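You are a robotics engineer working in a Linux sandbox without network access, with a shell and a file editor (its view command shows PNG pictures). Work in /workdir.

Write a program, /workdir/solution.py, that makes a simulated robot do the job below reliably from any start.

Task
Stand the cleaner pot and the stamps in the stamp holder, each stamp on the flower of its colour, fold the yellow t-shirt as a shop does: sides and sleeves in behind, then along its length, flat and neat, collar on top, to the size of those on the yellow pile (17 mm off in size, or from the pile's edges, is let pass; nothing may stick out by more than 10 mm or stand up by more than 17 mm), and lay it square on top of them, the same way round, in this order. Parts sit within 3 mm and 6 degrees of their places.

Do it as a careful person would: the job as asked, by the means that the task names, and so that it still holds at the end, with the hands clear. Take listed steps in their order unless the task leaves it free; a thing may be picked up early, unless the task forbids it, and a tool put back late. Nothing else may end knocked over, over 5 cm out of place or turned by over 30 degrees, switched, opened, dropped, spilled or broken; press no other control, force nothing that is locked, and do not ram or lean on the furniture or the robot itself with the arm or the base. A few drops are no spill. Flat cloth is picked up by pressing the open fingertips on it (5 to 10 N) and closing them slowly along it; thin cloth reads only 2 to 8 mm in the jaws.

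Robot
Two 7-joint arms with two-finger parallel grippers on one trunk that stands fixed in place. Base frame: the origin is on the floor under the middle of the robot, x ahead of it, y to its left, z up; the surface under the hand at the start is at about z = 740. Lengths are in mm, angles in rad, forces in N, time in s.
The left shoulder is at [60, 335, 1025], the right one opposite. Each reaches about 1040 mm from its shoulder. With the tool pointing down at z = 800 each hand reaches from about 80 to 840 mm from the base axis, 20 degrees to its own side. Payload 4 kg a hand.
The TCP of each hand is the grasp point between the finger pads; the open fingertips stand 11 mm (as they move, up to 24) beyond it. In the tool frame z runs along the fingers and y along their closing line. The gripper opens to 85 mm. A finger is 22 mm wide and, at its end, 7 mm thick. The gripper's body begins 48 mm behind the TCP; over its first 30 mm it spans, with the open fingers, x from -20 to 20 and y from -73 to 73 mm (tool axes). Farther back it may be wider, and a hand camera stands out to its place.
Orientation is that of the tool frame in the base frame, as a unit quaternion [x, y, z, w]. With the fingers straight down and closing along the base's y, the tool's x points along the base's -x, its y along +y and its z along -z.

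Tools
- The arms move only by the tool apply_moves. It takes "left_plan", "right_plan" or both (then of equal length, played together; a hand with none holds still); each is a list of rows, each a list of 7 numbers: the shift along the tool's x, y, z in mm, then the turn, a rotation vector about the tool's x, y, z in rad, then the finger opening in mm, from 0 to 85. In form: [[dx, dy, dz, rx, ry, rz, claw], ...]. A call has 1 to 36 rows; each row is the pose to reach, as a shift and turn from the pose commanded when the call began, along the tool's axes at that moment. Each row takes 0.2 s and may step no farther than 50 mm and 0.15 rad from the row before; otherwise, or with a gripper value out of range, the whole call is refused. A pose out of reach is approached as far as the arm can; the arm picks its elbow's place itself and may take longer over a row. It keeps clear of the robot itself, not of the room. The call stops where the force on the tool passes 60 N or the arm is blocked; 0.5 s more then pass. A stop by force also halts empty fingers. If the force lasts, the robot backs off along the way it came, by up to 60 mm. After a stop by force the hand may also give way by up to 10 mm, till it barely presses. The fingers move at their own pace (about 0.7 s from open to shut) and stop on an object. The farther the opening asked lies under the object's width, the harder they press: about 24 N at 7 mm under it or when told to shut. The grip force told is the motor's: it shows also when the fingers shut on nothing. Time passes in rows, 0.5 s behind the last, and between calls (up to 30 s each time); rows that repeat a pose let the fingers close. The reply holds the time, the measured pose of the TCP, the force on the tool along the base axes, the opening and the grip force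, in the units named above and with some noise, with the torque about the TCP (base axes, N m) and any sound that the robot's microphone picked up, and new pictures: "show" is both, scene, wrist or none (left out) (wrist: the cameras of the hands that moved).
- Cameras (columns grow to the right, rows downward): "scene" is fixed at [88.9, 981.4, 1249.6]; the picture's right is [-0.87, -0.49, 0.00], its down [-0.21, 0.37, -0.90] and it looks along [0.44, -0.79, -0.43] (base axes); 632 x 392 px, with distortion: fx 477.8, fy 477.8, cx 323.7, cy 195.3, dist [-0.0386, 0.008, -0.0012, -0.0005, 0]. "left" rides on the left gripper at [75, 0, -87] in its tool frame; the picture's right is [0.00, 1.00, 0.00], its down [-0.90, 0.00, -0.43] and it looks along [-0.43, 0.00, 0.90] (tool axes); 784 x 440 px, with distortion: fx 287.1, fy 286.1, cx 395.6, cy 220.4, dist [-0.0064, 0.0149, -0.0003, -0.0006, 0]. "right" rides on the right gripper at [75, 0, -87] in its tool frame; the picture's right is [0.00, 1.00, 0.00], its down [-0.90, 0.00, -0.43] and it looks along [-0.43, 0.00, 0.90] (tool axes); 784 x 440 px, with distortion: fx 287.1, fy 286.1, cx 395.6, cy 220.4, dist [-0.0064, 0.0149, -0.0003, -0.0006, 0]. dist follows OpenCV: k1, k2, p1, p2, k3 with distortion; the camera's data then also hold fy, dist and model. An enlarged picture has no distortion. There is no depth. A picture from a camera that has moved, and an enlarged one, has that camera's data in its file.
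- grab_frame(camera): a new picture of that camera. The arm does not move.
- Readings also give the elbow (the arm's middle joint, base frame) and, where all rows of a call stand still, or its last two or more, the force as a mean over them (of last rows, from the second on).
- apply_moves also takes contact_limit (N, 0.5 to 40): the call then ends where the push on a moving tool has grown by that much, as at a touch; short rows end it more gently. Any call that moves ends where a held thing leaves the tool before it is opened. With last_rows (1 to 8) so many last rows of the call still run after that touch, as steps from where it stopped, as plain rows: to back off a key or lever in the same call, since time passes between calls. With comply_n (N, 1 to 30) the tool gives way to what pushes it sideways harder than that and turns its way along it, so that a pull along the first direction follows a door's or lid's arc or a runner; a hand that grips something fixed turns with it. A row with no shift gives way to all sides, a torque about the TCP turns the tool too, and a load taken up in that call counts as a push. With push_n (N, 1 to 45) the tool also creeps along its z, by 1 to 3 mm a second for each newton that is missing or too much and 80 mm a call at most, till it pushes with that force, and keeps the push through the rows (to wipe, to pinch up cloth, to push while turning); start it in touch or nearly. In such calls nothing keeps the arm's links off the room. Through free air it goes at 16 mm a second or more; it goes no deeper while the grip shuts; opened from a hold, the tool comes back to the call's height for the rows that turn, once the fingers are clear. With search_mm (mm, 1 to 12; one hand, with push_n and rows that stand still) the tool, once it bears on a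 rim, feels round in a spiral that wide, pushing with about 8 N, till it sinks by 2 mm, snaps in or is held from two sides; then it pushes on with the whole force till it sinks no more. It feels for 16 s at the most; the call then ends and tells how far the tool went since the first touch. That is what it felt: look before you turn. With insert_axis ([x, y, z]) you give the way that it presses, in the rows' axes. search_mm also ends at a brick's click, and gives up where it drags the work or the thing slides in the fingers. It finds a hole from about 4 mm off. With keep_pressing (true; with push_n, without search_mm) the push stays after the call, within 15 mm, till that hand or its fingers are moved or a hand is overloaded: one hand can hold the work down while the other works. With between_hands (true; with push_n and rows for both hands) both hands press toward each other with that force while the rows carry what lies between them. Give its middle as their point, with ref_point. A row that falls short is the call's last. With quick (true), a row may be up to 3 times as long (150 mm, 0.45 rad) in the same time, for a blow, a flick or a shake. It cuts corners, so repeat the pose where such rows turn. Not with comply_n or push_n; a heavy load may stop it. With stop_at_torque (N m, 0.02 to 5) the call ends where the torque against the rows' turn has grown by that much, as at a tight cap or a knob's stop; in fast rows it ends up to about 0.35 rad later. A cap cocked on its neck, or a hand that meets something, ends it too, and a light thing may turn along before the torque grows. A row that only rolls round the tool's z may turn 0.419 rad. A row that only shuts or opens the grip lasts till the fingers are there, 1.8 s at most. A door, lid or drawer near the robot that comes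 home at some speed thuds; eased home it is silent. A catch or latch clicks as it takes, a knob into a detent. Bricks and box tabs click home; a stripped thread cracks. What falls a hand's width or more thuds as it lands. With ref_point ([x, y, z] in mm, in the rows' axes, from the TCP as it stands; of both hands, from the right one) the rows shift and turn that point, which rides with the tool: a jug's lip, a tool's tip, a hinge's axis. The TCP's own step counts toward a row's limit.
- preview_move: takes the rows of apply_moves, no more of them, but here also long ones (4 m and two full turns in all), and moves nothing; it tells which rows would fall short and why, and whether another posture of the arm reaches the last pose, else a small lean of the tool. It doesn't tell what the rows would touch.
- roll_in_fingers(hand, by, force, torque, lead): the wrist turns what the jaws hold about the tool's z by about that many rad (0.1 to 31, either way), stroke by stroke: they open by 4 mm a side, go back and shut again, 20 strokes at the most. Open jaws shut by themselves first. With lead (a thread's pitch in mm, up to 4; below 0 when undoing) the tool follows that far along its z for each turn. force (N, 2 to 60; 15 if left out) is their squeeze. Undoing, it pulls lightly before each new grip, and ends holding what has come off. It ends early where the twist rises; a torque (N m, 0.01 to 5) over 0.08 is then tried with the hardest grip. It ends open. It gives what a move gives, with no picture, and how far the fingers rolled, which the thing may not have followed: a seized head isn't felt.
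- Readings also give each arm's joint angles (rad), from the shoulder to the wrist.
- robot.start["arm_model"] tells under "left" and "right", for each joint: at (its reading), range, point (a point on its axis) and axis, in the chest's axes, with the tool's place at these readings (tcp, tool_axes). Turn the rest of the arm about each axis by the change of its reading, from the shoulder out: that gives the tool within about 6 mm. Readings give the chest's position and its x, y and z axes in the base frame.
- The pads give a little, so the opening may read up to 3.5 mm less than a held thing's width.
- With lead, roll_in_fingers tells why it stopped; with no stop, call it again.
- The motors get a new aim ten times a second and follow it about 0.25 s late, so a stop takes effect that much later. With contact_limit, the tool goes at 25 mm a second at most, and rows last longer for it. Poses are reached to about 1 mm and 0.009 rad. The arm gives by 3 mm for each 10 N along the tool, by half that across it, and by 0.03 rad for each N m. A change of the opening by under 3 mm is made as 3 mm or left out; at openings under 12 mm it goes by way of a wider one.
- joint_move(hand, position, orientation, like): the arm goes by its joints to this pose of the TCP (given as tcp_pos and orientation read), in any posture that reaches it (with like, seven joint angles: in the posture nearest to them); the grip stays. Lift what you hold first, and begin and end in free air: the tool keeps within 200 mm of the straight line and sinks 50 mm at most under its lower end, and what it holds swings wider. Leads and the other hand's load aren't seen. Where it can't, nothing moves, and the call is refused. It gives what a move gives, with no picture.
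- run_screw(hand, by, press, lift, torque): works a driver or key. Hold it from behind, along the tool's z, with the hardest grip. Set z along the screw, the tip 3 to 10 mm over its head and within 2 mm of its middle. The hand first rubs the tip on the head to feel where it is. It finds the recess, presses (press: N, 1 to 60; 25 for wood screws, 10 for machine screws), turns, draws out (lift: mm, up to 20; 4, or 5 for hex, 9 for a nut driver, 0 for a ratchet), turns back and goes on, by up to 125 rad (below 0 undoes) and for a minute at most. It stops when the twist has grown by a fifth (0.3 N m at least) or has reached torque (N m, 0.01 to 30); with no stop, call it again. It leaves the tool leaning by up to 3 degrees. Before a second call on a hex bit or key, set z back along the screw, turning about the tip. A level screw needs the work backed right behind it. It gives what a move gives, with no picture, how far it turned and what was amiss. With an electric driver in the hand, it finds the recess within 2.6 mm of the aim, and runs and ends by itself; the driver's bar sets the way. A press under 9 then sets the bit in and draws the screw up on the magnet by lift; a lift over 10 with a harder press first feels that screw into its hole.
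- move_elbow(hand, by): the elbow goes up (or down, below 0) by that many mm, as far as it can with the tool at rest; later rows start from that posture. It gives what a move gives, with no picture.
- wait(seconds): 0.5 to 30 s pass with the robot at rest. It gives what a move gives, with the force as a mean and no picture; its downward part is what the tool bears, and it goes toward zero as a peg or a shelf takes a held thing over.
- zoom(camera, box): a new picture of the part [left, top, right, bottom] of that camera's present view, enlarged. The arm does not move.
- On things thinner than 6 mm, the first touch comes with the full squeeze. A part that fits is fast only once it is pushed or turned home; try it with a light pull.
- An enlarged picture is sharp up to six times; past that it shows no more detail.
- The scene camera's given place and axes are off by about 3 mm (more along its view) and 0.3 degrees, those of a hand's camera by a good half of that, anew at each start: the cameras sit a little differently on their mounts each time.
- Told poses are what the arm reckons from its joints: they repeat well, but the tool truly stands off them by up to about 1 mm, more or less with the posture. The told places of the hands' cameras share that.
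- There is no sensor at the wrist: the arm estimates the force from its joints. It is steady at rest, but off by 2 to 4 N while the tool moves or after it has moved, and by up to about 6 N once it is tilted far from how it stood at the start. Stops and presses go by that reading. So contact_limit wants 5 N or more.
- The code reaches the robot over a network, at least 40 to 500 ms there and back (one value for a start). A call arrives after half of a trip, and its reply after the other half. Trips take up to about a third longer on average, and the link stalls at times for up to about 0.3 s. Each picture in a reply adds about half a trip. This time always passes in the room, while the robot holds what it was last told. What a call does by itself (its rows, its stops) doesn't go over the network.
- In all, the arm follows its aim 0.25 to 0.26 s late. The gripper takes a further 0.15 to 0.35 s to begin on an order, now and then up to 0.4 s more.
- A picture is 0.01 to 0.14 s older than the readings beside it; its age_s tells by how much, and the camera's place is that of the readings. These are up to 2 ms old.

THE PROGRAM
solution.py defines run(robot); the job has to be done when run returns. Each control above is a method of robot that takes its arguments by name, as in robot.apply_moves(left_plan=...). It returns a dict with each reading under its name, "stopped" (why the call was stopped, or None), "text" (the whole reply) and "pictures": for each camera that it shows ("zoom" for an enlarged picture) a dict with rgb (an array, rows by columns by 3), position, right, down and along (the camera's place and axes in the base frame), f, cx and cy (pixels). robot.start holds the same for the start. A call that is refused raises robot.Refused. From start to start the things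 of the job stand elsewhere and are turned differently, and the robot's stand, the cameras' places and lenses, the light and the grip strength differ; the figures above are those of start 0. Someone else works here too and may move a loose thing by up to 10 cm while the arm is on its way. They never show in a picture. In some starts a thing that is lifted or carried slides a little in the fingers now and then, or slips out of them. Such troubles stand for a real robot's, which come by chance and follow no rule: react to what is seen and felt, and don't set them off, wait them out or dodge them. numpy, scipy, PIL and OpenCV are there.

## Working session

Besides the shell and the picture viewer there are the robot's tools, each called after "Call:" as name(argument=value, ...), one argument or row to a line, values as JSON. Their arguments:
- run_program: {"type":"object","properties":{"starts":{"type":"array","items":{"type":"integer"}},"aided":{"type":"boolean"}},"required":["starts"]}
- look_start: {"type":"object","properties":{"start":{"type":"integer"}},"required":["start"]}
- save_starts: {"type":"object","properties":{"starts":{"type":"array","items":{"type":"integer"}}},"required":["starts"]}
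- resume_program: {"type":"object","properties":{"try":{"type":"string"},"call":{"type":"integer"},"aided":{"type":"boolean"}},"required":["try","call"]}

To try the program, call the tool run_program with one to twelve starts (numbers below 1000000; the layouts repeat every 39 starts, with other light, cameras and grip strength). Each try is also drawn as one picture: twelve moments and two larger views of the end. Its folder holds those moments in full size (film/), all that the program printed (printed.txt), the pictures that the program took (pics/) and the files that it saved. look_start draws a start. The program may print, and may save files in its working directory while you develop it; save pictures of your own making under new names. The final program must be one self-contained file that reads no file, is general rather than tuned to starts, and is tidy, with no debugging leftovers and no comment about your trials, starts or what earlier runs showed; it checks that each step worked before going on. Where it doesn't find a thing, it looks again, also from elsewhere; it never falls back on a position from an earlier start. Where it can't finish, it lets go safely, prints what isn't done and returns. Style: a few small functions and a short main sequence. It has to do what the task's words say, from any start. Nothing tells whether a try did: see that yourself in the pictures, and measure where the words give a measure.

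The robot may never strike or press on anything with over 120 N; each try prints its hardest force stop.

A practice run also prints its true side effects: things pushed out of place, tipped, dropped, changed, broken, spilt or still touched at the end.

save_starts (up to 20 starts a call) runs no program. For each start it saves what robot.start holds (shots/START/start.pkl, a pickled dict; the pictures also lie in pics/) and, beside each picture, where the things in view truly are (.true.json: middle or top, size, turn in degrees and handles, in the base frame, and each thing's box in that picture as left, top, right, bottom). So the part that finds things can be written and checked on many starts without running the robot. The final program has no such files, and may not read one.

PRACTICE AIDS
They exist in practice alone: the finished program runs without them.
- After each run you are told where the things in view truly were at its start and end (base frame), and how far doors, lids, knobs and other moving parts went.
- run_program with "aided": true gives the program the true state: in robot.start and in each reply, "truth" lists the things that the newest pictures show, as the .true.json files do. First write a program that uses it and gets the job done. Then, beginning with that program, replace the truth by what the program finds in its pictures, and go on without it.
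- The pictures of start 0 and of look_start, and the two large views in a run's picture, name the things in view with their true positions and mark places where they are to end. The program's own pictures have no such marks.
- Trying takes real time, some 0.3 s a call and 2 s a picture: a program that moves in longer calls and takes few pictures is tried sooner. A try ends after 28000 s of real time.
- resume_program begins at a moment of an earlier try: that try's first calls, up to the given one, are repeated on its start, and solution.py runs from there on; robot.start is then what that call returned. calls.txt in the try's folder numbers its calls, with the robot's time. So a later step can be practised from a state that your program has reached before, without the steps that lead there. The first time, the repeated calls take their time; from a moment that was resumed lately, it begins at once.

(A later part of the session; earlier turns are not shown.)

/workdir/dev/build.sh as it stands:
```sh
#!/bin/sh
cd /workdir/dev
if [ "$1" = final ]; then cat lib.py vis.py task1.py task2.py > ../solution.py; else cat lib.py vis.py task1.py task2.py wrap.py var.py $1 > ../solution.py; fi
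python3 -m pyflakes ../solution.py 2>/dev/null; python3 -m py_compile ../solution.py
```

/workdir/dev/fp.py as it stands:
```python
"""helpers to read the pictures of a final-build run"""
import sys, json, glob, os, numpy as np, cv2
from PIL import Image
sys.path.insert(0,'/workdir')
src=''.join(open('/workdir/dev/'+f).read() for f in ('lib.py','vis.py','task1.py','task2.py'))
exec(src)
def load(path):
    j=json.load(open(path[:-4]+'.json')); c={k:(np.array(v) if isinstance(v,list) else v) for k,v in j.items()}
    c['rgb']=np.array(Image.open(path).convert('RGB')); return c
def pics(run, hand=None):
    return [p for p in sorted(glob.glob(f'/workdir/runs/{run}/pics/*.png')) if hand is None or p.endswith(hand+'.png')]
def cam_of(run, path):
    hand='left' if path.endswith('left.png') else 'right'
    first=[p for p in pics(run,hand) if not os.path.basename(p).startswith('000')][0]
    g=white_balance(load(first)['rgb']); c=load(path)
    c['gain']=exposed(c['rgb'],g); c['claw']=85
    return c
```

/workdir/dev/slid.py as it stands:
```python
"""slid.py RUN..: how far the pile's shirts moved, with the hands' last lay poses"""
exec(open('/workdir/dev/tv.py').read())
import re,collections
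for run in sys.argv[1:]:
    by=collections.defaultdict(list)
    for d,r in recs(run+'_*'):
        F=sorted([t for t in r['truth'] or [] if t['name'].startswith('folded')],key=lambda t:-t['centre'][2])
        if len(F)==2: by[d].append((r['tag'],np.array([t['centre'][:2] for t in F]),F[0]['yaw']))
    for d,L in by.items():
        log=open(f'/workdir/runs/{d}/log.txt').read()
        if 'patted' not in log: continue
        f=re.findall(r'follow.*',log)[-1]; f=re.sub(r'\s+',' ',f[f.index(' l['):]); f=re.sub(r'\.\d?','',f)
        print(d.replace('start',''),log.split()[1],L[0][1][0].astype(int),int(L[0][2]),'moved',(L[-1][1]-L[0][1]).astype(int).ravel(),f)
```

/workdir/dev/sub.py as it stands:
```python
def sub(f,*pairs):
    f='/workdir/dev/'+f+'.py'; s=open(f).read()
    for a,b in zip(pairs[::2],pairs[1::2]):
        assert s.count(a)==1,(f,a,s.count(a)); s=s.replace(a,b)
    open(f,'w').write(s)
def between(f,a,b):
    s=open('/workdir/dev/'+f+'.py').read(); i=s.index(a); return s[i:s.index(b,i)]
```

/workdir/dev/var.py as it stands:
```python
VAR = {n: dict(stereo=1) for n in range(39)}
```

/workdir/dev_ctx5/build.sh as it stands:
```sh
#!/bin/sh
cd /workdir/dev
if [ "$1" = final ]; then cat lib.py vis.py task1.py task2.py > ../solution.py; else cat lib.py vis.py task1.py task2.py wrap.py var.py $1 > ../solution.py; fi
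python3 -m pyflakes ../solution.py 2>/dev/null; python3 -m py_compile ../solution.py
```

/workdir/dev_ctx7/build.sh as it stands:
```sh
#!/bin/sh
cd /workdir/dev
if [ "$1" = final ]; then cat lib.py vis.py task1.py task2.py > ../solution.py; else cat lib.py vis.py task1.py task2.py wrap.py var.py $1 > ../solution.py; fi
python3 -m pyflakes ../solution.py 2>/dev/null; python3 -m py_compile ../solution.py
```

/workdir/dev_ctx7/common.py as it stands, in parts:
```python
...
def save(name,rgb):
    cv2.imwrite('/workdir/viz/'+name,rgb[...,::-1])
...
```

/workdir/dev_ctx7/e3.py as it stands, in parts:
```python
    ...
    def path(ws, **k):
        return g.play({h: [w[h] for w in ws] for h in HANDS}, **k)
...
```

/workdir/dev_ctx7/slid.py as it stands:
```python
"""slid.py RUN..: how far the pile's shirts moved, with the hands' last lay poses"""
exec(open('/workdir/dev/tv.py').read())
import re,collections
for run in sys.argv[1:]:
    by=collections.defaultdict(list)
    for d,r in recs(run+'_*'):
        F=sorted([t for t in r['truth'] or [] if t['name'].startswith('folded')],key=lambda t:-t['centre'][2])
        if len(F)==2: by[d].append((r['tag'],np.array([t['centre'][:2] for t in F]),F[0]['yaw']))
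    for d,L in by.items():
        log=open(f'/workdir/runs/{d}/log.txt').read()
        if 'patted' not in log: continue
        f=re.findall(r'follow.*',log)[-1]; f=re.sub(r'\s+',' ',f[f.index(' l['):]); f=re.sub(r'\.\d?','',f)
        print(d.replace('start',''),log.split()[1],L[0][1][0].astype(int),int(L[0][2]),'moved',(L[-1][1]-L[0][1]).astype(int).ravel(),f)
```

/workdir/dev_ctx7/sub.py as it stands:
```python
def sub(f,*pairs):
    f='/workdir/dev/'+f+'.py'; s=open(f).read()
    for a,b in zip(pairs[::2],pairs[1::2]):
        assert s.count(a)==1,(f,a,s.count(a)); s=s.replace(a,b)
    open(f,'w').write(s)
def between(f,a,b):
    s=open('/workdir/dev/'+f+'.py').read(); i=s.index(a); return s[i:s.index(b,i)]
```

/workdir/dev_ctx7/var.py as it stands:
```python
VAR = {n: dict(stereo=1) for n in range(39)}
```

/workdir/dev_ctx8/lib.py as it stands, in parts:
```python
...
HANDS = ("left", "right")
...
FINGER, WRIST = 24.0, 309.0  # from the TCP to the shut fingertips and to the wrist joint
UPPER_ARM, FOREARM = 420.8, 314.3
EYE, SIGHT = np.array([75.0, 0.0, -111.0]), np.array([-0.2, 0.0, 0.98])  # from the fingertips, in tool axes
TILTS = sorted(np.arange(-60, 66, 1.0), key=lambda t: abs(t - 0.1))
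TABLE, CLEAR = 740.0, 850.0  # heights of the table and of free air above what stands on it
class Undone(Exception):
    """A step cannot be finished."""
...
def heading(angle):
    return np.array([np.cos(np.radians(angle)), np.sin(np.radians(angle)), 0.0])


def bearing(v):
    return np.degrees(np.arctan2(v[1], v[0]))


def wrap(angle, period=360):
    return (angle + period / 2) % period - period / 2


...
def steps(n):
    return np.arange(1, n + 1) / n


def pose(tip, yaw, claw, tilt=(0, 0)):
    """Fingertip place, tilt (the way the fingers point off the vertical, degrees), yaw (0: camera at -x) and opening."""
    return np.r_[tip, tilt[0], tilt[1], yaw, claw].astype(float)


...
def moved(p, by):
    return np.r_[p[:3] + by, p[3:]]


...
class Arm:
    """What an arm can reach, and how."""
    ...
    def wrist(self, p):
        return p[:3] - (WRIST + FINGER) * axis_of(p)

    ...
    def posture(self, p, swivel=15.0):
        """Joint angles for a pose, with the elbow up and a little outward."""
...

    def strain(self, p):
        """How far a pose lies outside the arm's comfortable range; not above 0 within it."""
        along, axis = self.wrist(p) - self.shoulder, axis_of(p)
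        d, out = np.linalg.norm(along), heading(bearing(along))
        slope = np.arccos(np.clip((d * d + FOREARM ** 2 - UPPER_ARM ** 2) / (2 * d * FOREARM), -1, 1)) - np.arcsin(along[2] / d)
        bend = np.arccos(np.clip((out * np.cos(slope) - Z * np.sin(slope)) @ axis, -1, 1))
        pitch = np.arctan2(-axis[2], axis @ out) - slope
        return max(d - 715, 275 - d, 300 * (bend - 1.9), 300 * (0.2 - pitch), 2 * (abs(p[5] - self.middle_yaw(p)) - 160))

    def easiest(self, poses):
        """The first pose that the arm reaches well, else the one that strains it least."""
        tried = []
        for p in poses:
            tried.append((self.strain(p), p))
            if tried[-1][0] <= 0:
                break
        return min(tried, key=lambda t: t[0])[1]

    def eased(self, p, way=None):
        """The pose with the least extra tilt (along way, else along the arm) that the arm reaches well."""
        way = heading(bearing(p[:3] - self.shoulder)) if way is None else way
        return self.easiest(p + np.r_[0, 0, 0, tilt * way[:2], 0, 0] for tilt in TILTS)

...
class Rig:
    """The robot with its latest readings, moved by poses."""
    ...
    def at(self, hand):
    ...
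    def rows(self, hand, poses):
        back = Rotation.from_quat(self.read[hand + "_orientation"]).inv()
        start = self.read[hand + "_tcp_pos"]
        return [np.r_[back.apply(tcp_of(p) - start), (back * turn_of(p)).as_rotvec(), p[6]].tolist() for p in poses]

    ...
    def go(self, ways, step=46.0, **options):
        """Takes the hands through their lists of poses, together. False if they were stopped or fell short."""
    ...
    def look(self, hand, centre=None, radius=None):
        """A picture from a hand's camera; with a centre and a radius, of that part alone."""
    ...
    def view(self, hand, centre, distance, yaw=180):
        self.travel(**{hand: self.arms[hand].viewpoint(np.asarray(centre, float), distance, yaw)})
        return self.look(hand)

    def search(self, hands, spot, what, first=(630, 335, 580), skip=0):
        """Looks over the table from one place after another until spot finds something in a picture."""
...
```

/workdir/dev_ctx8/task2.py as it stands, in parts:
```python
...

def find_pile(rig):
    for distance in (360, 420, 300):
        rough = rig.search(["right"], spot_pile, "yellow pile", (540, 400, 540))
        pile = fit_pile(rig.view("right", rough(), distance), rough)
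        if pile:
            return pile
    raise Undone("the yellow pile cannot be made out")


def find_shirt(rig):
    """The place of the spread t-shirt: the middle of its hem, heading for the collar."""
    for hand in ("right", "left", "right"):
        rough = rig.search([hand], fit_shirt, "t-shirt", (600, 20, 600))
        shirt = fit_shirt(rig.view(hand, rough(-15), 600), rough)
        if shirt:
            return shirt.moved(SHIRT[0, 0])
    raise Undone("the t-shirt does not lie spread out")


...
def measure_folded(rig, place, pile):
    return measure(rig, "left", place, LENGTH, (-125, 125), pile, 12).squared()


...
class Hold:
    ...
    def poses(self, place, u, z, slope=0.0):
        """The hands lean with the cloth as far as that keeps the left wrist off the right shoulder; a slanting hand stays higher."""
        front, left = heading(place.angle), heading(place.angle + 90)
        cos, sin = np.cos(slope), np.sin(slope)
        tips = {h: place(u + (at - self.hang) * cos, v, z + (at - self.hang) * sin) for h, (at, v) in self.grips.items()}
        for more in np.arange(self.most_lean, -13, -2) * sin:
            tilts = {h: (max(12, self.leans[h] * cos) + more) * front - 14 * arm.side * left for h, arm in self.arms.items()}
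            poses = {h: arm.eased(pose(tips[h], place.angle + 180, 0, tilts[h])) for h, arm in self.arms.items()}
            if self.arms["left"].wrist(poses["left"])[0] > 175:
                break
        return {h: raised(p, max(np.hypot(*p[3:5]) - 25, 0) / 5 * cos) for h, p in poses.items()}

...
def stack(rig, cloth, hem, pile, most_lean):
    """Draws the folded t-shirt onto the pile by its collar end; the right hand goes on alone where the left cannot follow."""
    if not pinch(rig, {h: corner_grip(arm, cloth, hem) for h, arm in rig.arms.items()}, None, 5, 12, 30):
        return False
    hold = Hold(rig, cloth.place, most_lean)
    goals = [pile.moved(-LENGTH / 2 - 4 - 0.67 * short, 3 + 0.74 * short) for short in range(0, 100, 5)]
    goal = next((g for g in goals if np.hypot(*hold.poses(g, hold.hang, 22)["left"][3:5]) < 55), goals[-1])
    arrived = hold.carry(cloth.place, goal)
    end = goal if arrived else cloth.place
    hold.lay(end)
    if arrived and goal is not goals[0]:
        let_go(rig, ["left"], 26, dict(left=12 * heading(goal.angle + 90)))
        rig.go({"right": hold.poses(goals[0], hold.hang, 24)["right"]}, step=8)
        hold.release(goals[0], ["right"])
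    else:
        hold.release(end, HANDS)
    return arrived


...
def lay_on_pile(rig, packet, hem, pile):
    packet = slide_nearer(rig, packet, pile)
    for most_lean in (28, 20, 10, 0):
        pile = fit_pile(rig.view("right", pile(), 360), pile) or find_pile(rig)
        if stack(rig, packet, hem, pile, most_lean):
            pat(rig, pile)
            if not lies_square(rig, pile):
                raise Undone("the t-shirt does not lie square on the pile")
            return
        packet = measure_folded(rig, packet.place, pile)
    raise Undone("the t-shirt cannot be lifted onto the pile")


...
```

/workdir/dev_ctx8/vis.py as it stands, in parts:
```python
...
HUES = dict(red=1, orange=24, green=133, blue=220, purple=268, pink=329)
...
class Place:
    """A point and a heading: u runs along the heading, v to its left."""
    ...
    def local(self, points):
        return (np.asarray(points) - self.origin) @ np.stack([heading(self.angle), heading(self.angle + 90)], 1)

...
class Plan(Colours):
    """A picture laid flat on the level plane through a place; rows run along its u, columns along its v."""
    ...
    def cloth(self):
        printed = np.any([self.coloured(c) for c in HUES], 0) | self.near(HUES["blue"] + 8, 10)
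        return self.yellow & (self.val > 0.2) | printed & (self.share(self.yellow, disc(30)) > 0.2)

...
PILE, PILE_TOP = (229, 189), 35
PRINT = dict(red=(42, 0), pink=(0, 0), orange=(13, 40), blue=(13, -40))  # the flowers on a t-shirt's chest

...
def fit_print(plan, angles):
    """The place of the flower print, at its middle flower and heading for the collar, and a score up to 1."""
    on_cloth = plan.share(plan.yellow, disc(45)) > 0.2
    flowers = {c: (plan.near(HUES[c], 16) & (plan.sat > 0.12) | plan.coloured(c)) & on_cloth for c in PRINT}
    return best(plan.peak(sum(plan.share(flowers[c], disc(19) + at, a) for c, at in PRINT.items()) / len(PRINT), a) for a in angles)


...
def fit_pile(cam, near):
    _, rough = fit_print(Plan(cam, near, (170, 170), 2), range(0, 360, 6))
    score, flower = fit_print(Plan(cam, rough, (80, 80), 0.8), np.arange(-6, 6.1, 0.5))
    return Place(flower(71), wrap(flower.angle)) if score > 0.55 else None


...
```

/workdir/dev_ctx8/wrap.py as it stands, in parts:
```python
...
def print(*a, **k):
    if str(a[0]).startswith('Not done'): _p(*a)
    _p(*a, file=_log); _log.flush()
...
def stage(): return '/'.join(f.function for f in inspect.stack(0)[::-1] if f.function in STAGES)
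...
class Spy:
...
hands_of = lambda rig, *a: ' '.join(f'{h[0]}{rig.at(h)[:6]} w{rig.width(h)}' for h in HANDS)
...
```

View /workdir/viz/s.png

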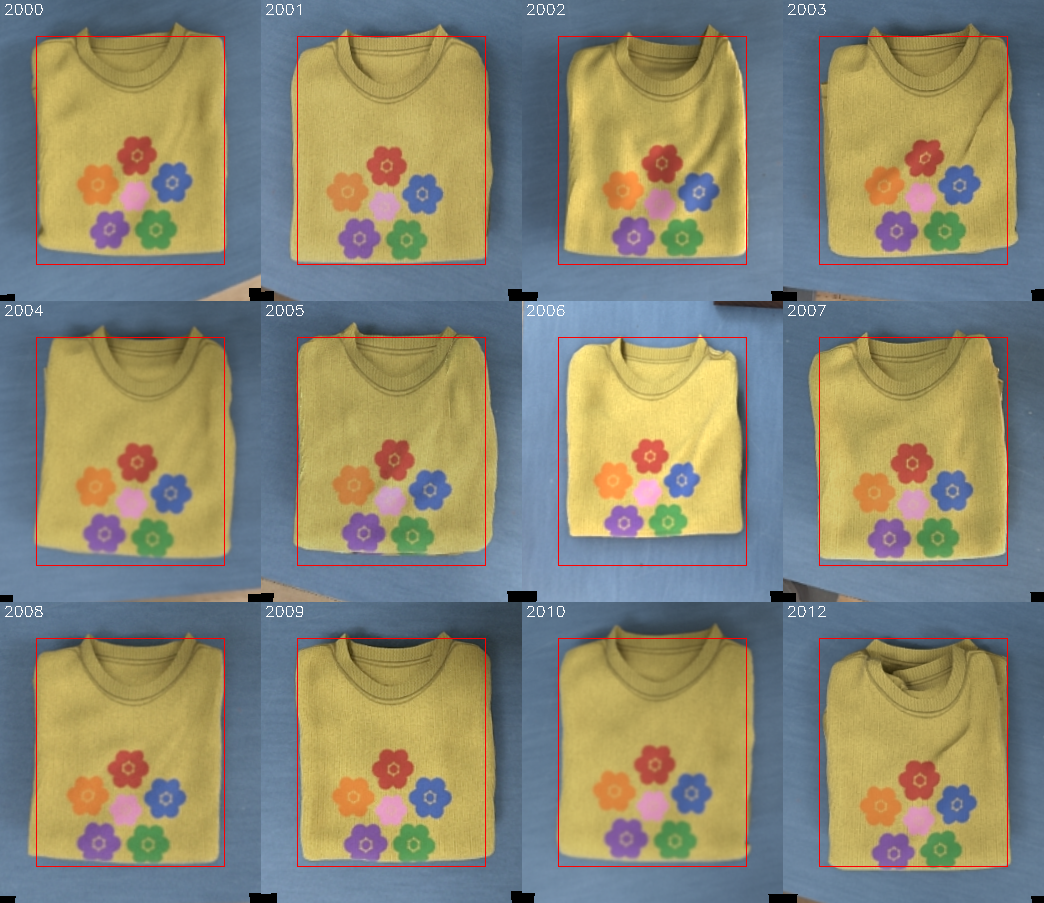

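```bash
cd /workdir; python3 - <<'E'
exec(open('/workdir/dev/sub.py').read())
sub('vis',
"PRINT = dict(red=(42, 0), pink=(0, 0), orange=(13, 40), blue=(13, -40))  # the flowers on a t-shirt's chest",
"PRINT = dict(pink=(0, 0), red=(42, 0), orange=(13, 40), blue=(13, -40), purple=(-34, 25), green=(-34, -25))  # flowers on the chest")
E
cat > dev/res4.py <<'E'

def run(robot):
    G['n'] = 0; robot = Spy(robot)
    for h in HANDS: robot.start['pictures'][h] = robot.grab_frame(camera=h)['pictures'][h]
    rig = Rig(robot); rig.look('left'); rig.look('right')
    pile = Place((658.5, -571.3, 775), 17.5)
    packet = measure_folded(rig, Place((561.7, -73.7, 740), 88.8), pile)
    _play = Rig.play
    def play(rig, **k):
        r = _play(rig, **k)
        if 'stack' in stage() or 'pat' in stage():
            if np.linalg.norm(rig.at('right')[:2] - pile()[:2]) < 200:
                rig.robot.grab_frame(camera='scene'); T = G.pop('truth', None) or []
                y = next((t for t in T if t['name'].startswith('yellow')), None)
                print('watch', stage()[12:], [t['centre'][:2] for t in T if t['name'].startswith('folded')], y and pile.local(y['neck']), np.array(rig.read['left_ft_force']), np.array(rig.read['right_ft_force']), hands_of(rig))
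        return r
    Rig.play = play
    globals()['pat'] = lambda *a: None
    try: lay_on_pile(rig, packet, 178.3, pile)
    except Undone as e: print('Not done', e)
E
echo "VAR = {}" > dev/var.py; sh dev/build.sh res4.py; grep -n "apply_moves\|grab" runs/033_start2012/calls.txt | sed -n '188,196p'
```

```text
224:224 416.9 s apply_moves
225:225 417.9 s apply_moves
226:226 419.8 s apply_moves
227:227 420.7 s apply_moves
228:228 422.6 s apply_moves
229:229 424.4 s apply_moves
230:230 426.1 s apply_moves
231:231 427.8 s apply_moves
232:232 429.6 s apply_moves
```

Call:
resume_program(
  try="033_start2012",
  call=191,
  aided=true,
)

```text
start 2012: the program crashed; ended at 370 s after 15 calls; force stops 0; side effects: shirt is still touched; picture: runs/034_start2012/film.png
truly, at the start (base frame, mm): red fabric stamp middle [536.0, 365.0, 764.0], turned -82.0 degrees; blue fabric stamp middle [565.0, 87.0, 764.0], turned -121.0 degrees; green fabric stamp middle [599.0, 184.0, 764.0], turned -78.0 degrees; purple fabric stamp middle [540.0, 254.0, 764.0], turned -110.0 degrees; pink fabric stamp middle [502.0, 136.0, 764.0], turned -56.0 degrees; orange fabric stamp middle [620.0, 302.0, 764.0], turned -112.0 degrees; cleaner pot middle [769.0, -400.0, 769.0], turned -130.0 degrees; yellow t-shirt middle [726.0, -149.0, 742.0], its own corners (two of the hem, then the upper outer ends) [[471.0, -21.0, 742.0], [523.0, -350.0, 742.0], [879.0, -380.0, 743.0], [800.0, 118.0, 743.0]], the middle of its top edge [926.0, -117.0, 742.0], 100% lying open; stamp holder middle [771.0, 250.0, 751.0], turned -90.0 degrees
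truly, at the end (base frame, mm): red fabric stamp middle [706.0, 307.0, 777.0], turned -90.0 degrees; blue fabric stamp middle [706.0, 250.0, 777.0], turned -90.0 degrees; green fabric stamp middle [705.0, 193.0, 777.0], turned -90.0 degrees; purple fabric stamp middle [772.0, 307.0, 777.0], turned -90.0 degrees; pink fabric stamp middle [771.0, 251.0, 777.0], turned -90.0 degrees; orange fabric stamp middle [772.0, 192.0, 777.0], turned -91.0 degrees; cleaner pot middle [833.0, 250.0, 782.0], turned -66.0 degrees; yellow t-shirt middle [462.0, -577.0, 932.0], its own corners (two of the hem, then the upper outer ends) [[487.0, -512.0, 996.0], [522.0, -592.0, 971.0], [463.0, -543.0, 928.0], [488.0, -613.0, 965.0]], the middle of its top edge [528.0, -552.0, 995.0], 14% lying open; folded yellow t-shirt middle [656.0, -568.0, 771.0], turned -75.0 degrees; folded yellow t-shirt middle [658.0, -571.0, 750.0], turned -77.0 degrees
Traceback (most recent call last):
  File "solution.py", line 1437, in run
    try: lay_on_pile(rig, packet, 178.3, pile)
         ~~~~~~~~~~~^^^^^^^^^^^^^^^^^^^^^^^^^^
  File "solution.py", line 1241, in lay_on_pile
    if stack(rig, packet, hem, pile, most_lean):
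       ~~~~~^^^^^^^^^^^^^^^^^^^^^^^^^^^^^^^^^^^
  File "solution.py", line 1372, in stack
    def stack(rig, cloth, hem, pile, *a): G['pile'] = pile; return _stack(rig, cloth, hem, pile, *a)
                                                                   ~~~~~~^^^^^^^^^^^^^^^^^^^^^^^^^^^
  File "solution.py", line 1196, in stack
    arrived = hold.carry(cloth.place, goal)
  File "solution.py", line 1374, in carry
    def carry(s, *a): r = _carry(s, *a); cloth_at(s.rig, 'hang', G['pile'](-100, 0, 90), 220); return r
                                         ~~~~~~~~^^^^^^^^^^^^^^^^^^^^^^^^^^^^^^^^^^^^^^^^^^^^
  File "solution.py", line 1369, in cloth_at
    pile = G['pile']; t = snap(rig, centre, r, 'yellow')
                          ~~~~^^^^^^^^^^^^^^^^^^^^^^^^^^
  File "solution.py", line 1340, in snap
    cam = rig.robot.start['pictures']['scene']; m = project(cam, c); k = r * cam["f"] / np.linalg.norm(np.asarray(c) - cam["position"]); h, w = cam["rgb"].shape[:2]
          ~~~~~~~~~~~~~~~~~~~~~~~~~~~^^^^^^^^^
KeyError: 'scene'
```

```bash
cd /workdir; sed -i "s/for h in HANDS: robot.start\['pictures'\]/for h in HANDS + ('scene',): robot.start['pictures']/" dev/res4.py; sh dev/build.sh res4.py
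```

```text
(no output)
```

Call:
resume_program(
  try="033_start2012",
  call=191,
  aided=true,
)

```text
start 2012: the program ran to its end; ended at 392 s after 30 calls; force stops 0; side effects: none; picture: runs/035_start2012/film.png
truly, at the start (base frame, mm): red fabric stamp middle [536.0, 365.0, 764.0], turned -82.0 degrees; blue fabric stamp middle [565.0, 87.0, 764.0], turned -121.0 degrees; green fabric stamp middle [599.0, 184.0, 764.0], turned -78.0 degrees; purple fabric stamp middle [540.0, 254.0, 764.0], turned -110.0 degrees; pink fabric stamp middle [502.0, 136.0, 764.0], turned -56.0 degrees; orange fabric stamp middle [620.0, 302.0, 764.0], turned -112.0 degrees; cleaner pot middle [769.0, -400.0, 769.0], turned -130.0 degrees; yellow t-shirt middle [726.0, -149.0, 742.0], its own corners (two of the hem, then the upper outer ends) [[471.0, -21.0, 742.0], [523.0, -350.0, 742.0], [879.0, -380.0, 743.0], [800.0, 118.0, 743.0]], the middle of its top edge [926.0, -117.0, 742.0], 100% lying open; stamp holder middle [771.0, 250.0, 751.0], turned -90.0 degrees
truly, at the end (base frame, mm): red fabric stamp middle [706.0, 307.0, 777.0], turned -90.0 degrees; blue fabric stamp middle [706.0, 250.0, 777.0], turned -90.0 degrees; green fabric stamp middle [705.0, 193.0, 777.0], turned -90.0 degrees; purple fabric stamp middle [772.0, 307.0, 777.0], turned -90.0 degrees; pink fabric stamp middle [771.0, 251.0, 777.0], turned -90.0 degrees; orange fabric stamp middle [772.0, 192.0, 777.0], turned -91.0 degrees; cleaner pot middle [833.0, 250.0, 782.0], turned -66.0 degrees; yellow t-shirt middle [636.0, -572.0, 794.0], its own corners (two of the hem, then the upper outer ends) [[698.0, -502.0, 791.0], [725.0, -577.0, 789.0], [628.0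, -538.0, 790.0], [696.0, -603.0, 795.0]], the middle of its top edge [739.0, -542.0, 783.0], 26% lying open; folded yellow t-shirt middle [674.0, -578.0, 771.0], turned -70.0 degrees; folded yellow t-shirt middle [663.0, -575.0, 750.0], turned -76.0 degrees
```

```bash
cd /workdir; grep -E "^watch|holds|hang|!!" $(ls -d runs/* | tail -1)/log.txt | tr -s ' ' | cut -c1-250
```

```text
[361s 91r #13] holds -> True l aim[ 12. -0.2 269.1 76.3] got[12.5 -2.3 1.6] w7.7 elb[ 284 154 1335] r aim[-11.7 17.2 269.1 69.7] got[-5.8 5.2 4.2] w8.0 elb[ 456 -212 1100]
[364s 118r #14] holds -> True l aim[ 12. -0.2 269.1 76.3] got[ 6.3 -142.3 223.1] w6.6 elb[ 210 -4 1233] r aim[-11.7 17.2 269.1 69.7] got[ -8.4 -143.7 221.5] w6.6 elb[ 422 -436 1210]
watch stack/stack/carry/carry [[656.0, -568.0], [658.0, -571.0]] [-126. 61.] [ 1.7 -5.5 -4.3] [-3.7 5.6 -0.4] l[ 458.7 -515.6 980.2 56.9 -34.1 196.1] w6.3 r[ 494.7 -617.4 974.6 34.8 25.3 196.3] w6.3
hang [-124.7 -24.7 -150.3 139.7 -235. 134.9 -226.6 -46.4] hem [-143.9 100.5 -136.9 16.2] neck [-126.4 52.8] 1029.0
watch stack/stack/lay [[656.0, -568.0], [658.0, -571.0]] [42.4 53. ] [ 0.3 -9.3 -1.8] [-3.9 7.9 2.9] l[ 624.8 -468.5 805.9 36.7 -41. 195.7] w6.3 r[ 653.7 -575.2 797.1 12.9 18.2 195.6] w6.3
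watch stack/stack [[656.0, -568.0], [658.0, -571.0]] [43.6 40.1] [-0.5 -0.3 -1.6] [-2. 2. 1.4] l[ 611.2 -437.4 870.3 36.9 -40.6 196.2] w26.2 r[ 653.6 -582.5 797.6 13.3 17.4 195.3] w5.9
watch stack/stack [[674.0, -578.0], [663.0, -575.0]] [80.9 2.1] [-0.6 -0.4 -1.6] [-1.7 0.6 0.7] l[ 610.9 -437.7 870.4 36.9 -40.6 196.2] w26.2 r[ 711.6 -611.2 798.6 12.3 18.3 196.3] w5.9
watch stack/stack [[674.0, -578.0], [663.0, -575.0]] [81.5 0.8] [-0.6 -0.5 -1.7] [-1. 0.2 3.2] l[ 610.9 -437.6 870.4 36.9 -40.6 196.2] w26.2 r[ 711.9 -611.8 793.9 12.9 18.4 195.9] w5.9
watch stack/stack [[674.0, -578.0], [663.0, -575.0]] [85.6 3.7] [-0.3 -0.6 -1.4] [-0.8 -0.3 0.2] l[ 610.9 -437.7 870.3 36.9 -40.4 196.3] w26.2 r[ 711.1 -632.3 865. 13.6 17.7 195.9] w30.1
```

```bash
cd /workdir; tail -13 runs/035_start2012/calls.txt | tr '\n' ';'; cat > dev/res5.py <<'E'

def run(robot):
    G['n'] = 0; robot = Spy(robot)
    for h in HANDS: robot.start['pictures'][h] = robot.grab_frame(camera=h)['pictures'][h]
    rig = Rig(robot); rig.claw['right'] = 0
    pile = Place((656, -566, 775), 16)
    def w(tag):
        rig.robot.grab_frame(camera='left'); T = G.pop('truth', None) or []
        y = next((t for t in T if t['name'].startswith('yellow')), None)
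        print('watch', tag, [t['centre'][:2] + [t['yaw']] for t in T if t['name'].startswith('folded')], y and (pile.local(y['centre']), pile.local(y['corners']).ravel()), np.array(rig.read['right_ft_force']), rig.at('right')[:3])
    a = rig.at('right'); b = np.r_[712, -611.5, 799, 12.3, 18.3, 196.3, 0]
    rig.go({'left': moved(rig.at('left'), (-60, 50, -20))}); w('before')
    for t in steps(4):
        rig.go({'right': a + (b - a) * t}, step=8); w(t)
E
sh dev/build.sh res5.py
```

```text
209 374.7 s apply_moves;210 374.8 s grab_frame;211 377.6 s apply_moves;212 377.7 s grab_frame;213 380.1 s apply_moves;214 380.2 s grab_frame;215 381.0 s apply_moves;216 381.1 s grab_frame;217 383.3 s apply_moves;218 383.4 s grab_frame;219 389.0 s apply_moves;220 392.2 s apply_moves;221 392.2 s grab_frame;
```

Call:
resume_program(
  try="035_start2012",
  call=212,
  aided=true,
)

```text
start 2012: the program ran to its end; ended at 384 s after 12 calls; force stops 0; side effects: shirt is still touched; picture: runs/036_start2012/film.png
truly, at the start (base frame, mm): red fabric stamp middle [536.0, 365.0, 764.0], turned -82.0 degrees; blue fabric stamp middle [565.0, 87.0, 764.0], turned -121.0 degrees; green fabric stamp middle [599.0, 184.0, 764.0], turned -78.0 degrees; purple fabric stamp middle [540.0, 254.0, 764.0], turned -110.0 degrees; pink fabric stamp middle [502.0, 136.0, 764.0], turned -56.0 degrees; orange fabric stamp middle [620.0, 302.0, 764.0], turned -112.0 degrees; cleaner pot middle [769.0, -400.0, 769.0], turned -130.0 degrees; yellow t-shirt middle [726.0, -149.0, 742.0], its own corners (two of the hem, then the upper outer ends) [[471.0, -21.0, 742.0], [523.0, -350.0, 742.0], [879.0, -380.0, 743.0], [800.0, 118.0, 743.0]], the middle of its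 top edge [926.0, -117.0, 742.0], 100% lying open; stamp holder middle [771.0, 250.0, 751.0], turned -90.0 degrees
truly, at the end (base frame, mm): red fabric stamp middle [706.0, 307.0, 777.0], turned -90.0 degrees; blue fabric stamp middle [706.0, 250.0, 777.0], turned -90.0 degrees; green fabric stamp middle [705.0, 193.0, 777.0], turned -90.0 degrees; purple fabric stamp middle [772.0, 307.0, 777.0], turned -90.0 degrees; pink fabric stamp middle [771.0, 251.0, 777.0], turned -90.0 degrees; orange fabric stamp middle [772.0, 192.0, 777.0], turned -91.0 degrees; cleaner pot middle [833.0, 250.0, 782.0], turned -66.0 degrees; yellow t-shirt middle [638.0, -573.0, 795.0], its own corners (two of the hem, then the upper outer ends) [[701.0, -506.0, 793.0], [726.0, -579.0, 790.0], [630.0, -540.0, 791.0], [697.0, -609.0, 793.0]], the middle of its top edge [736.0, -546.0, 783.0], 25% lying open; folded yellow t-shirt middle [669.0, -575.0, 771.0], turned -72.0 degrees; folded yellow t-shirt middle [661.0, -573.0, 750.0], turned -77.0 degrees
```

```bash
cd /workdir; D=$(ls -d runs/* | tail -1); grep -E "^watch|!!" $D/log.txt | tr -s ' ' | cut -c1-250; python3 - $D <<'E'
import sys,glob
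from PIL import Image
P=sorted(glob.glob(sys.argv[1]+'/pics/*left.png'))[-5:]
S=Image.new('RGB',(1200,600))
for i,p in enumerate(P): S.paste(Image.open(p).crop((190,0,590,300)),(400*(i%3),300*(i//3)))
S.save('viz/s.png')
E
```

```text
watch before [[656.0, -568.0, -75.0], [658.0, -571.0, -77.0]] (array([-57.2, 43.5]), array([ 47.8, -29.3, 53.7, 121.9, -130.1, 141.3, -144. , -45.1])) [-1.7 2.3 1.3] [ 653.6 -582.4 797.5]
watch 0.25 [[660.0, -570.0, -74.0], [659.0, -572.0, -77.0]] (array([-49.8, 33. ]), array([ 60.5, -39.2, 56.6, 113.8, -129.3, 129.7, -134.9, -57. ])) [-1.7 1.1 0.3] [ 667.8 -589.8 798.4]
watch 0.5 [[666.0, -574.0, -72.0], [660.0, -573.0, -77.0]] (array([-40.8, 21.1]), array([ 73.6, -48.1, 62.6, 105.8, -129. , 116.1, -123.6, -71.7])) [-1.5 0.3 1. ] [ 683.1 -596.7 797.6]
watch 0.75 [[669.0, -575.0, -72.0], [661.0, -573.0, -77.0]] (array([-30.5, 9.8]), array([ 84.8, -59.7, 73.2, 95.5, -121.9, 104.6, -115.2, -82.4])) [-2.8 -0.3 -1. ] [ 697.2 -604.9 798.8]
watch 1.0 [[669.0, -575.0, -72.0], [661.0, -573.0, -77.0]] (array([-19.2, -1.8]), array([ 98.8, -68.9, 81.1, 87. , -115.6, 90.4, -102.3, -95.5])) [-1.3 1.6 -0.6] [ 712.3 -611.3 799.3]
```

View /workdir/viz/s.png

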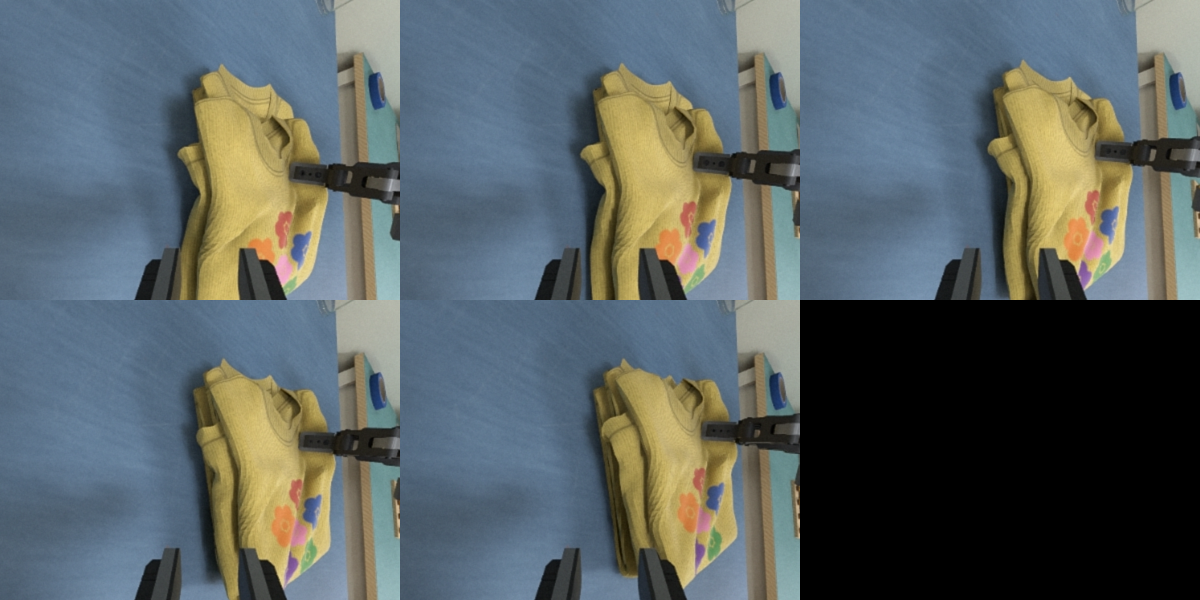

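```bash
cd /workdir; python3 dev/slid.py 029 030 031 2>/dev/null | awk '{print $2,$3,$4,$5,$6}' | sort -n | uniq | tr '\n' ';' | cut -c1-1500; echo; python3 - <<'E'
exec(open('/workdir/dev/fp.py').read())
import pickle
st=pickle.load(open('/workdir/shots/23/start.pkl','rb'))
L=Arm(st,'left')
for nm,pile in (('23',Place((656,-566,775),16)),('12',Place((611,-562,775),22)),('2005',Place((488,-553,775),16))):
  for extra,lim in ((0,55),(12,55),(12,58),(12,61),(16,61)):
    for short in range(0,100,5):
        g=pile.moved(-114-0.67*short,3+0.74*short)
        tip=g(160,62,22); p=pose(tip,g.angle+180,0,12*heading(g.angle)-14*heading(g.angle+90))
        e=extra*heading(bearing(tip-L.shoulder)); q=moved(L.eased(moved(p,-e)),e)
        if np.hypot(*q[3:5])<lim and L.strain(moved(q,-e))<=0: break
    print(nm,extra,lim,'short',short,q.round(),round(np.linalg.norm(L.wrist(q)-L.shoulder)),L.posture(q).round(2))
E
```

```text
1 [ 558 -306] -108;3 [ 495 -541] -67;4 [ 575 -456] -90;7 [ 490 -391] -71;8 [ 415 -313] -89;10 [ 475 -477] -98;11 [ 499 -545] -112;12 [ 612 -565] -68;14 [ 534 -474] -83;15 [ 530 -450] -96;22 [ 429 -470] -83;23 [ 656 -569] -75;27 [ 571 -552] -108;30 [ 595 -472] -87;31 [ 501 -329] -75;35 [ 560 -592] -64;37 [ 564 -310] -92;

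23 0 55 short 60 [ 631. -459.  797.   36.  -39.  196.    0.] 715 [ 0.93  1.4  -0.25  0.53  0.83  0.36 -1.79]
23 12 55 short 45 [ 644. -467.  797.   37.  -40.  196.    0.] 725 [ 0.94  1.45 -0.24  0.41  0.72  0.39 -1.67]
23 12 58 short 35 [ 653. -472.  797.   39.  -42.  196.    0.] 725 [ 0.94  1.47 -0.24  0.41  0.82  0.32 -1.76]
23 12 61 short 35 [ 653. -472.  797.   39.  -42.  196.    0.] 725 [ 0.94  1.47 -0.24  0.41  0.82  0.32 -1.76]
23 16 61 short 30 [ 657. -475.  797.   39.  -42.  196.    0.] 730 [ 0.94  1.5  -0.23  0.34  0.73  0.35 -1.68]
12 0 55 short 20 [ 611. -476.  797.   38.  -40.  202.    0.] 715 [ 0.98  1.41 -0.25  0.53  0.98  0.37 -2.06]
12 12 55 short 10 [ 620. -480.  797.   37.  -39.  202.    0.] 726 [ 0.98  1.46 -0.24  0.39  0.79  0.44 -1.85]
12 12 58 short 0 [ 629. -485.  797.   39.  -41.  202.    0.] 725 [ 0.99  1.47 -0.16  0.41  0.78  0.36 -1.92]
12 12 61 short 0 [ 629. -485.  797.   39.  -41.  202.    0.] 725 [ 0.99  1.47 -0.16  0.41  0.78  0.36 -1.92]
12 16 61 short 0 [ 629. -485.  797.   39.  -40.  202.    0.] 728 [ 0.98  1.48 -0.24  0.36  0.81  0.41 -1.87]
2005 0 55 short 0 [ 514. -478.  797.   28.  -32.  196.    0.] 714 [ 1.06  1.33 -0.25  0.53  0.65  0.62 -1.72]
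2005 12 55 short 0 [ 514. -478.  797.   27.  -30.  196.    0.] 723 [ 1.07  1.36 -0.25  0.43  0.58  0.72 -1.64]
2005 12 58 short 0 [ 514. -478.  797.   27.  -30.  196.    0.] 723 [ 1.07  1.36 -0.25  0.43  0.58  0.72 -1.64]
2005 12 61 short 0 [ 514. -478.  797.   27.  -30.  196.    0.] 723 [ 1.07  1.36 -0.25  0.43  0.58  0.72 -1.64]
2005 16 61 short 0 [ 514. -478.  797.   26.  -29.  196.    0.] 728 [ 1.08  1.38 -0.25  0.37  0.54  0.77 -1.6 ]
```

```bash
cd /workdir; python3 - <<'E'
exec(open('/workdir/dev/sub.py').read())
sub('lib',
"UPPER_ARM, FOREARM = 420.8, 314.3\n","UPPER_ARM, FOREARM = 420.8, 314.3\nEASY_REACH, FULL_REACH = 715, 728  # from the shoulder to the wrist\n",
"def strain(self, p):","def strain(self, p, reach=EASY_REACH):",
"max(d - 715,","max(d - reach,",
"def easiest(self, poses):","def easiest(self, poses, reach=EASY_REACH):",
"tried.append((self.strain(p), p))","tried.append((self.strain(p, reach), p))",
"def eased(self, p, way=None):","def eased(self, p, way=None, reach=EASY_REACH):",
"return self.easiest(p + np.r_[0, 0, 0, tilt * way[:2], 0, 0] for tilt in TILTS)","return self.easiest((p + np.r_[0, 0, 0, tilt * way[:2], 0, 0] for tilt in TILTS), reach)")
sub('task2',
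"poses = {h: arm.eased(pose(tips[h], place.angle + 180, 0, tilts[h])) for h, arm in self.arms.items()}",
"poses = {h: arm.eased(pose(tips[h], place.angle + 180, 0, tilts[h]), reach=FULL_REACH) for h, arm in self.arms.items()}",
"""goal = next((g for g in goals if np.hypot(*hold.poses(g, hold.hang, 22)["left"][3:5]) < 55), goals[-1])""",
"""goal = next((g for g in goals if rig.arms["left"].strain(hold.poses(g, hold.hang, 22)["left"], FULL_REACH) < 2), goals[-1])""",
between('task2','def find_pile','def find_shirt'),
'''def find_pile(rig, near=None):
    """The place of the pile's top, heading for its collar; with near, it is looked for there alone."""
    for distance in (360, 420, 300):
        rough = near or rig.search(["right"], spot_pile, "yellow pile", (540, 400, 540))
        pile = fit_pile(rig.view("right", rough(), distance), rough)
        if pile:
            return pile
    raise Undone("the yellow pile cannot be made out")


''',
"""pile = fit_pile(rig.view("right", pile(), 360), pile) or find_pile(rig)""","pile = find_pile(rig, pile)")
E
cat > dev/pfit.py <<'E'
"""print-fit scores on all pile pictures at hand"""
exec(open('/workdir/dev/fp.py').read())
import pickle
def both(cam,near):
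    s0,rough=fit_print(Plan(cam, near, (170, 170), 2), range(0, 360, 6))
    return fit_print(Plan(cam, rough, (80, 80), 0.8), np.arange(-6, 6.1, 0.5))
run='033_start2006'
for n in ('191','193','195','198','200','202','247'):
    s,fl=both(cam_of(run,f'/workdir/runs/{run}/pics/{n}_right.png'),Place((519,-502,775),0)); print(n,round(s,2),fl(71).round(),fl.angle)
out=[]
for d in sorted(glob.glob('/workdir/runs/03[01]_*')):
    f=open(d+'/rec.pkl','rb')
    while True:
        try: r=pickle.load(f)
        except EOFError: break
        if r['tag'] in ('find_pile','lay_on_pile') and r['truth']:
            F=sorted([t for t in r['truth'] if t['name'].startswith('folded')],key=lambda t:-t['centre'][2])
            if F:
                t=Place(np.r_[F[0]['centre'][:2],775],F[0]['yaw']+90); s,fl=both(r['cam'],t)
                out.append((s,*t.local(fl(71)),wrap(fl.angle-t.angle)))
out=np.array(out); print(len(out),'min',out.min(0).round(2),'max',out.max(0).round(2),'mean',out.mean(0).round(2))
E
python3 dev/pfit.py
```

```text
191 0.36 [ 520. -500.  775.] 353.5
193 0.48 [ 520. -500.  775.] 353.5
195 0.26 [ 520. -499.  775.] 354.5
198 0.48 [ 520. -500.  775.] 353.5
200 0.49 [ 519. -500.  775.] 352.5
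202 0.35 [ 520. -500.  775.] 353.5
247 0.37 [ 520. -500.  775.] 353.5
47 min [ 0.63 -3.8  -2.18 -1.5 ] max [0.67 3.   7.06 1.5 ] mean [ 0.65 -0.18  2.3   0.61]
```

```bash
cd /workdir; sed -i 's/self.yellow = self.near(50, 13) \& (self.sat > 0.33)/self.yellow = self.near(54, 17) \& (self.sat > 0.33)/' dev/vis.py; python3 dev/pfit.py; python3 - <<'E'
exec(open('/workdir/dev/fp.py').read())
run='033_start2006'; rows=[]
for n in ('195','247'):
    cam=cam_of(run,f'runs/{run}/pics/{n}_right.png'); pl=Plan(cam,Place((519,-502,775),-6.5),(150,130),1)
    rows.append(np.hstack([pl.rgb]+[np.repeat(m[...,None],3,2)*1.0 for m in (pl.yellow,pl.cloth(),np.clip(pl.sat*2,0,1))]))
    print(np.percentile(pl.sat[150:230,50:210],(1,10,50)).round(2),np.percentile(pl.hue[150:230,50:210],(1,10,50,99)).round())
Image.fromarray((np.clip(np.vstack(rows),0,1)*255).astype(np.uint8)).save('viz/s.png')
E
```

```text
191 0.37 [ 520. -500.  775.] 353.5
193 0.48 [ 520. -500.  775.] 353.5
195 0.28 [ 520. -500.  775.] 352.5
198 0.48 [ 520. -500.  775.] 353.5
200 0.49 [ 519. -500.  775.] 352.5
202 0.36 [ 520. -500.  775.] 353.5
247 0.37 [ 520. -500.  775.] 353.5
47 min [ 0.63 -3.8  -2.18 -1.5 ] max [0.67 3.   7.06 1.5 ] mean [ 0.65 -0.18  2.3   0.61]
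[0.18 0.23 0.32] [48. 53. 64. 67.]
[0.21 0.26 0.35] [44. 49. 63. 66.]
```

View /workdir/viz/s.png

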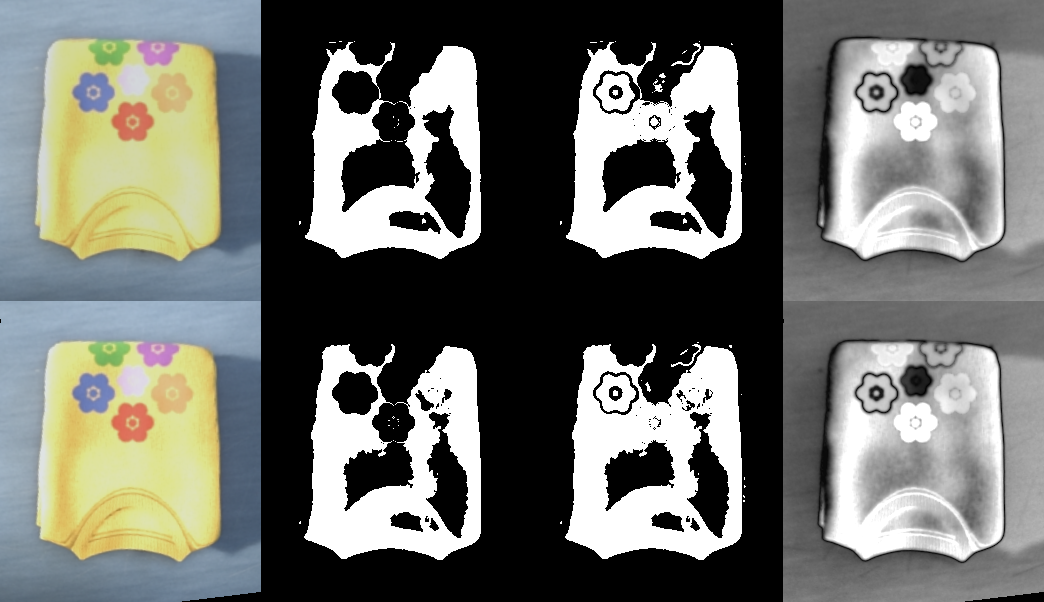

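```bash
cd /workdir; python3 - <<'E'
exec(open('/workdir/dev/fp.py').read())
import collections
A=collections.defaultdict(list)
def add(cam,pile,k):
    fl=pile.moved(-71)
    for c,at in PRINT.items():
        p=Plan(cam,fl.moved(at[0]+(9 if c in('purple','green') else 0),at[1]),(5,10),1); A[k,c].append([np.median(wrap(p.hue-HUES[c]))+HUES[c],np.median(p.sat),np.median(p.val)])
for d in sorted(glob.glob('runs/033_*')):
    run=os.path.basename(d)
    if run.endswith('2006'):
        for n in ('191','193','195','198','200','202','247'): add(cam_of(run,f'runs/{run}/pics/{n}_right.png'),Place((520,-500,775),-6.5),'glare')
        continue
    P=pics(run,'right'); b=cam_of(run,P[-2]); near=Place(np.r_[(b['position']+360*(b['along']-0.25*b['down']))[:2],775],0)
    add(b,fit_pile(b,near),'normal')
for k,v in sorted(A.items(),key=lambda x:x[0][::-1]): v=np.array(v); print(k,v.min(0).round(2),v.max(0).round(2))
E
```

```text
('glare', 'blue') [2.3399e+02 1.6000e-01 6.5000e-01] [2.3999e+02 2.2000e-01 7.2000e-01]
('normal', 'blue') [222.55   0.3    0.58] [224.88   0.37   0.65]
('glare', 'green') [97.63  0.47  0.67] [101.64   0.48   0.75]
('normal', 'green') [117.64   0.43   0.55] [120.36   0.45   0.62]
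('glare', 'orange') [32.4   0.4   0.83] [45.95  0.49  1.03]
('normal', 'orange') [28.28  0.66  0.77] [30.14  0.71  0.94]
('glare', 'pink') [2.3175e+02 3.0000e-02 8.5000e-01] [3.3592e+02 1.4000e-01 1.0300e+00]
('normal', 'pink') [3.2837e+02 2.7000e-01 8.0000e-01] [3.3771e+02 3.3000e-01 9.5000e-01]
('glare', 'purple') [296.89   0.34   0.75] [301.76   0.36   0.83]
('normal', 'purple') [272.08   0.42   0.61] [276.     0.44   0.71]
('glare', 'red') [15.24  0.52  0.82] [21.48  0.6   1.01]
('normal', 'red') [13.55  0.61  0.68] [16.08  0.65  0.78]
```

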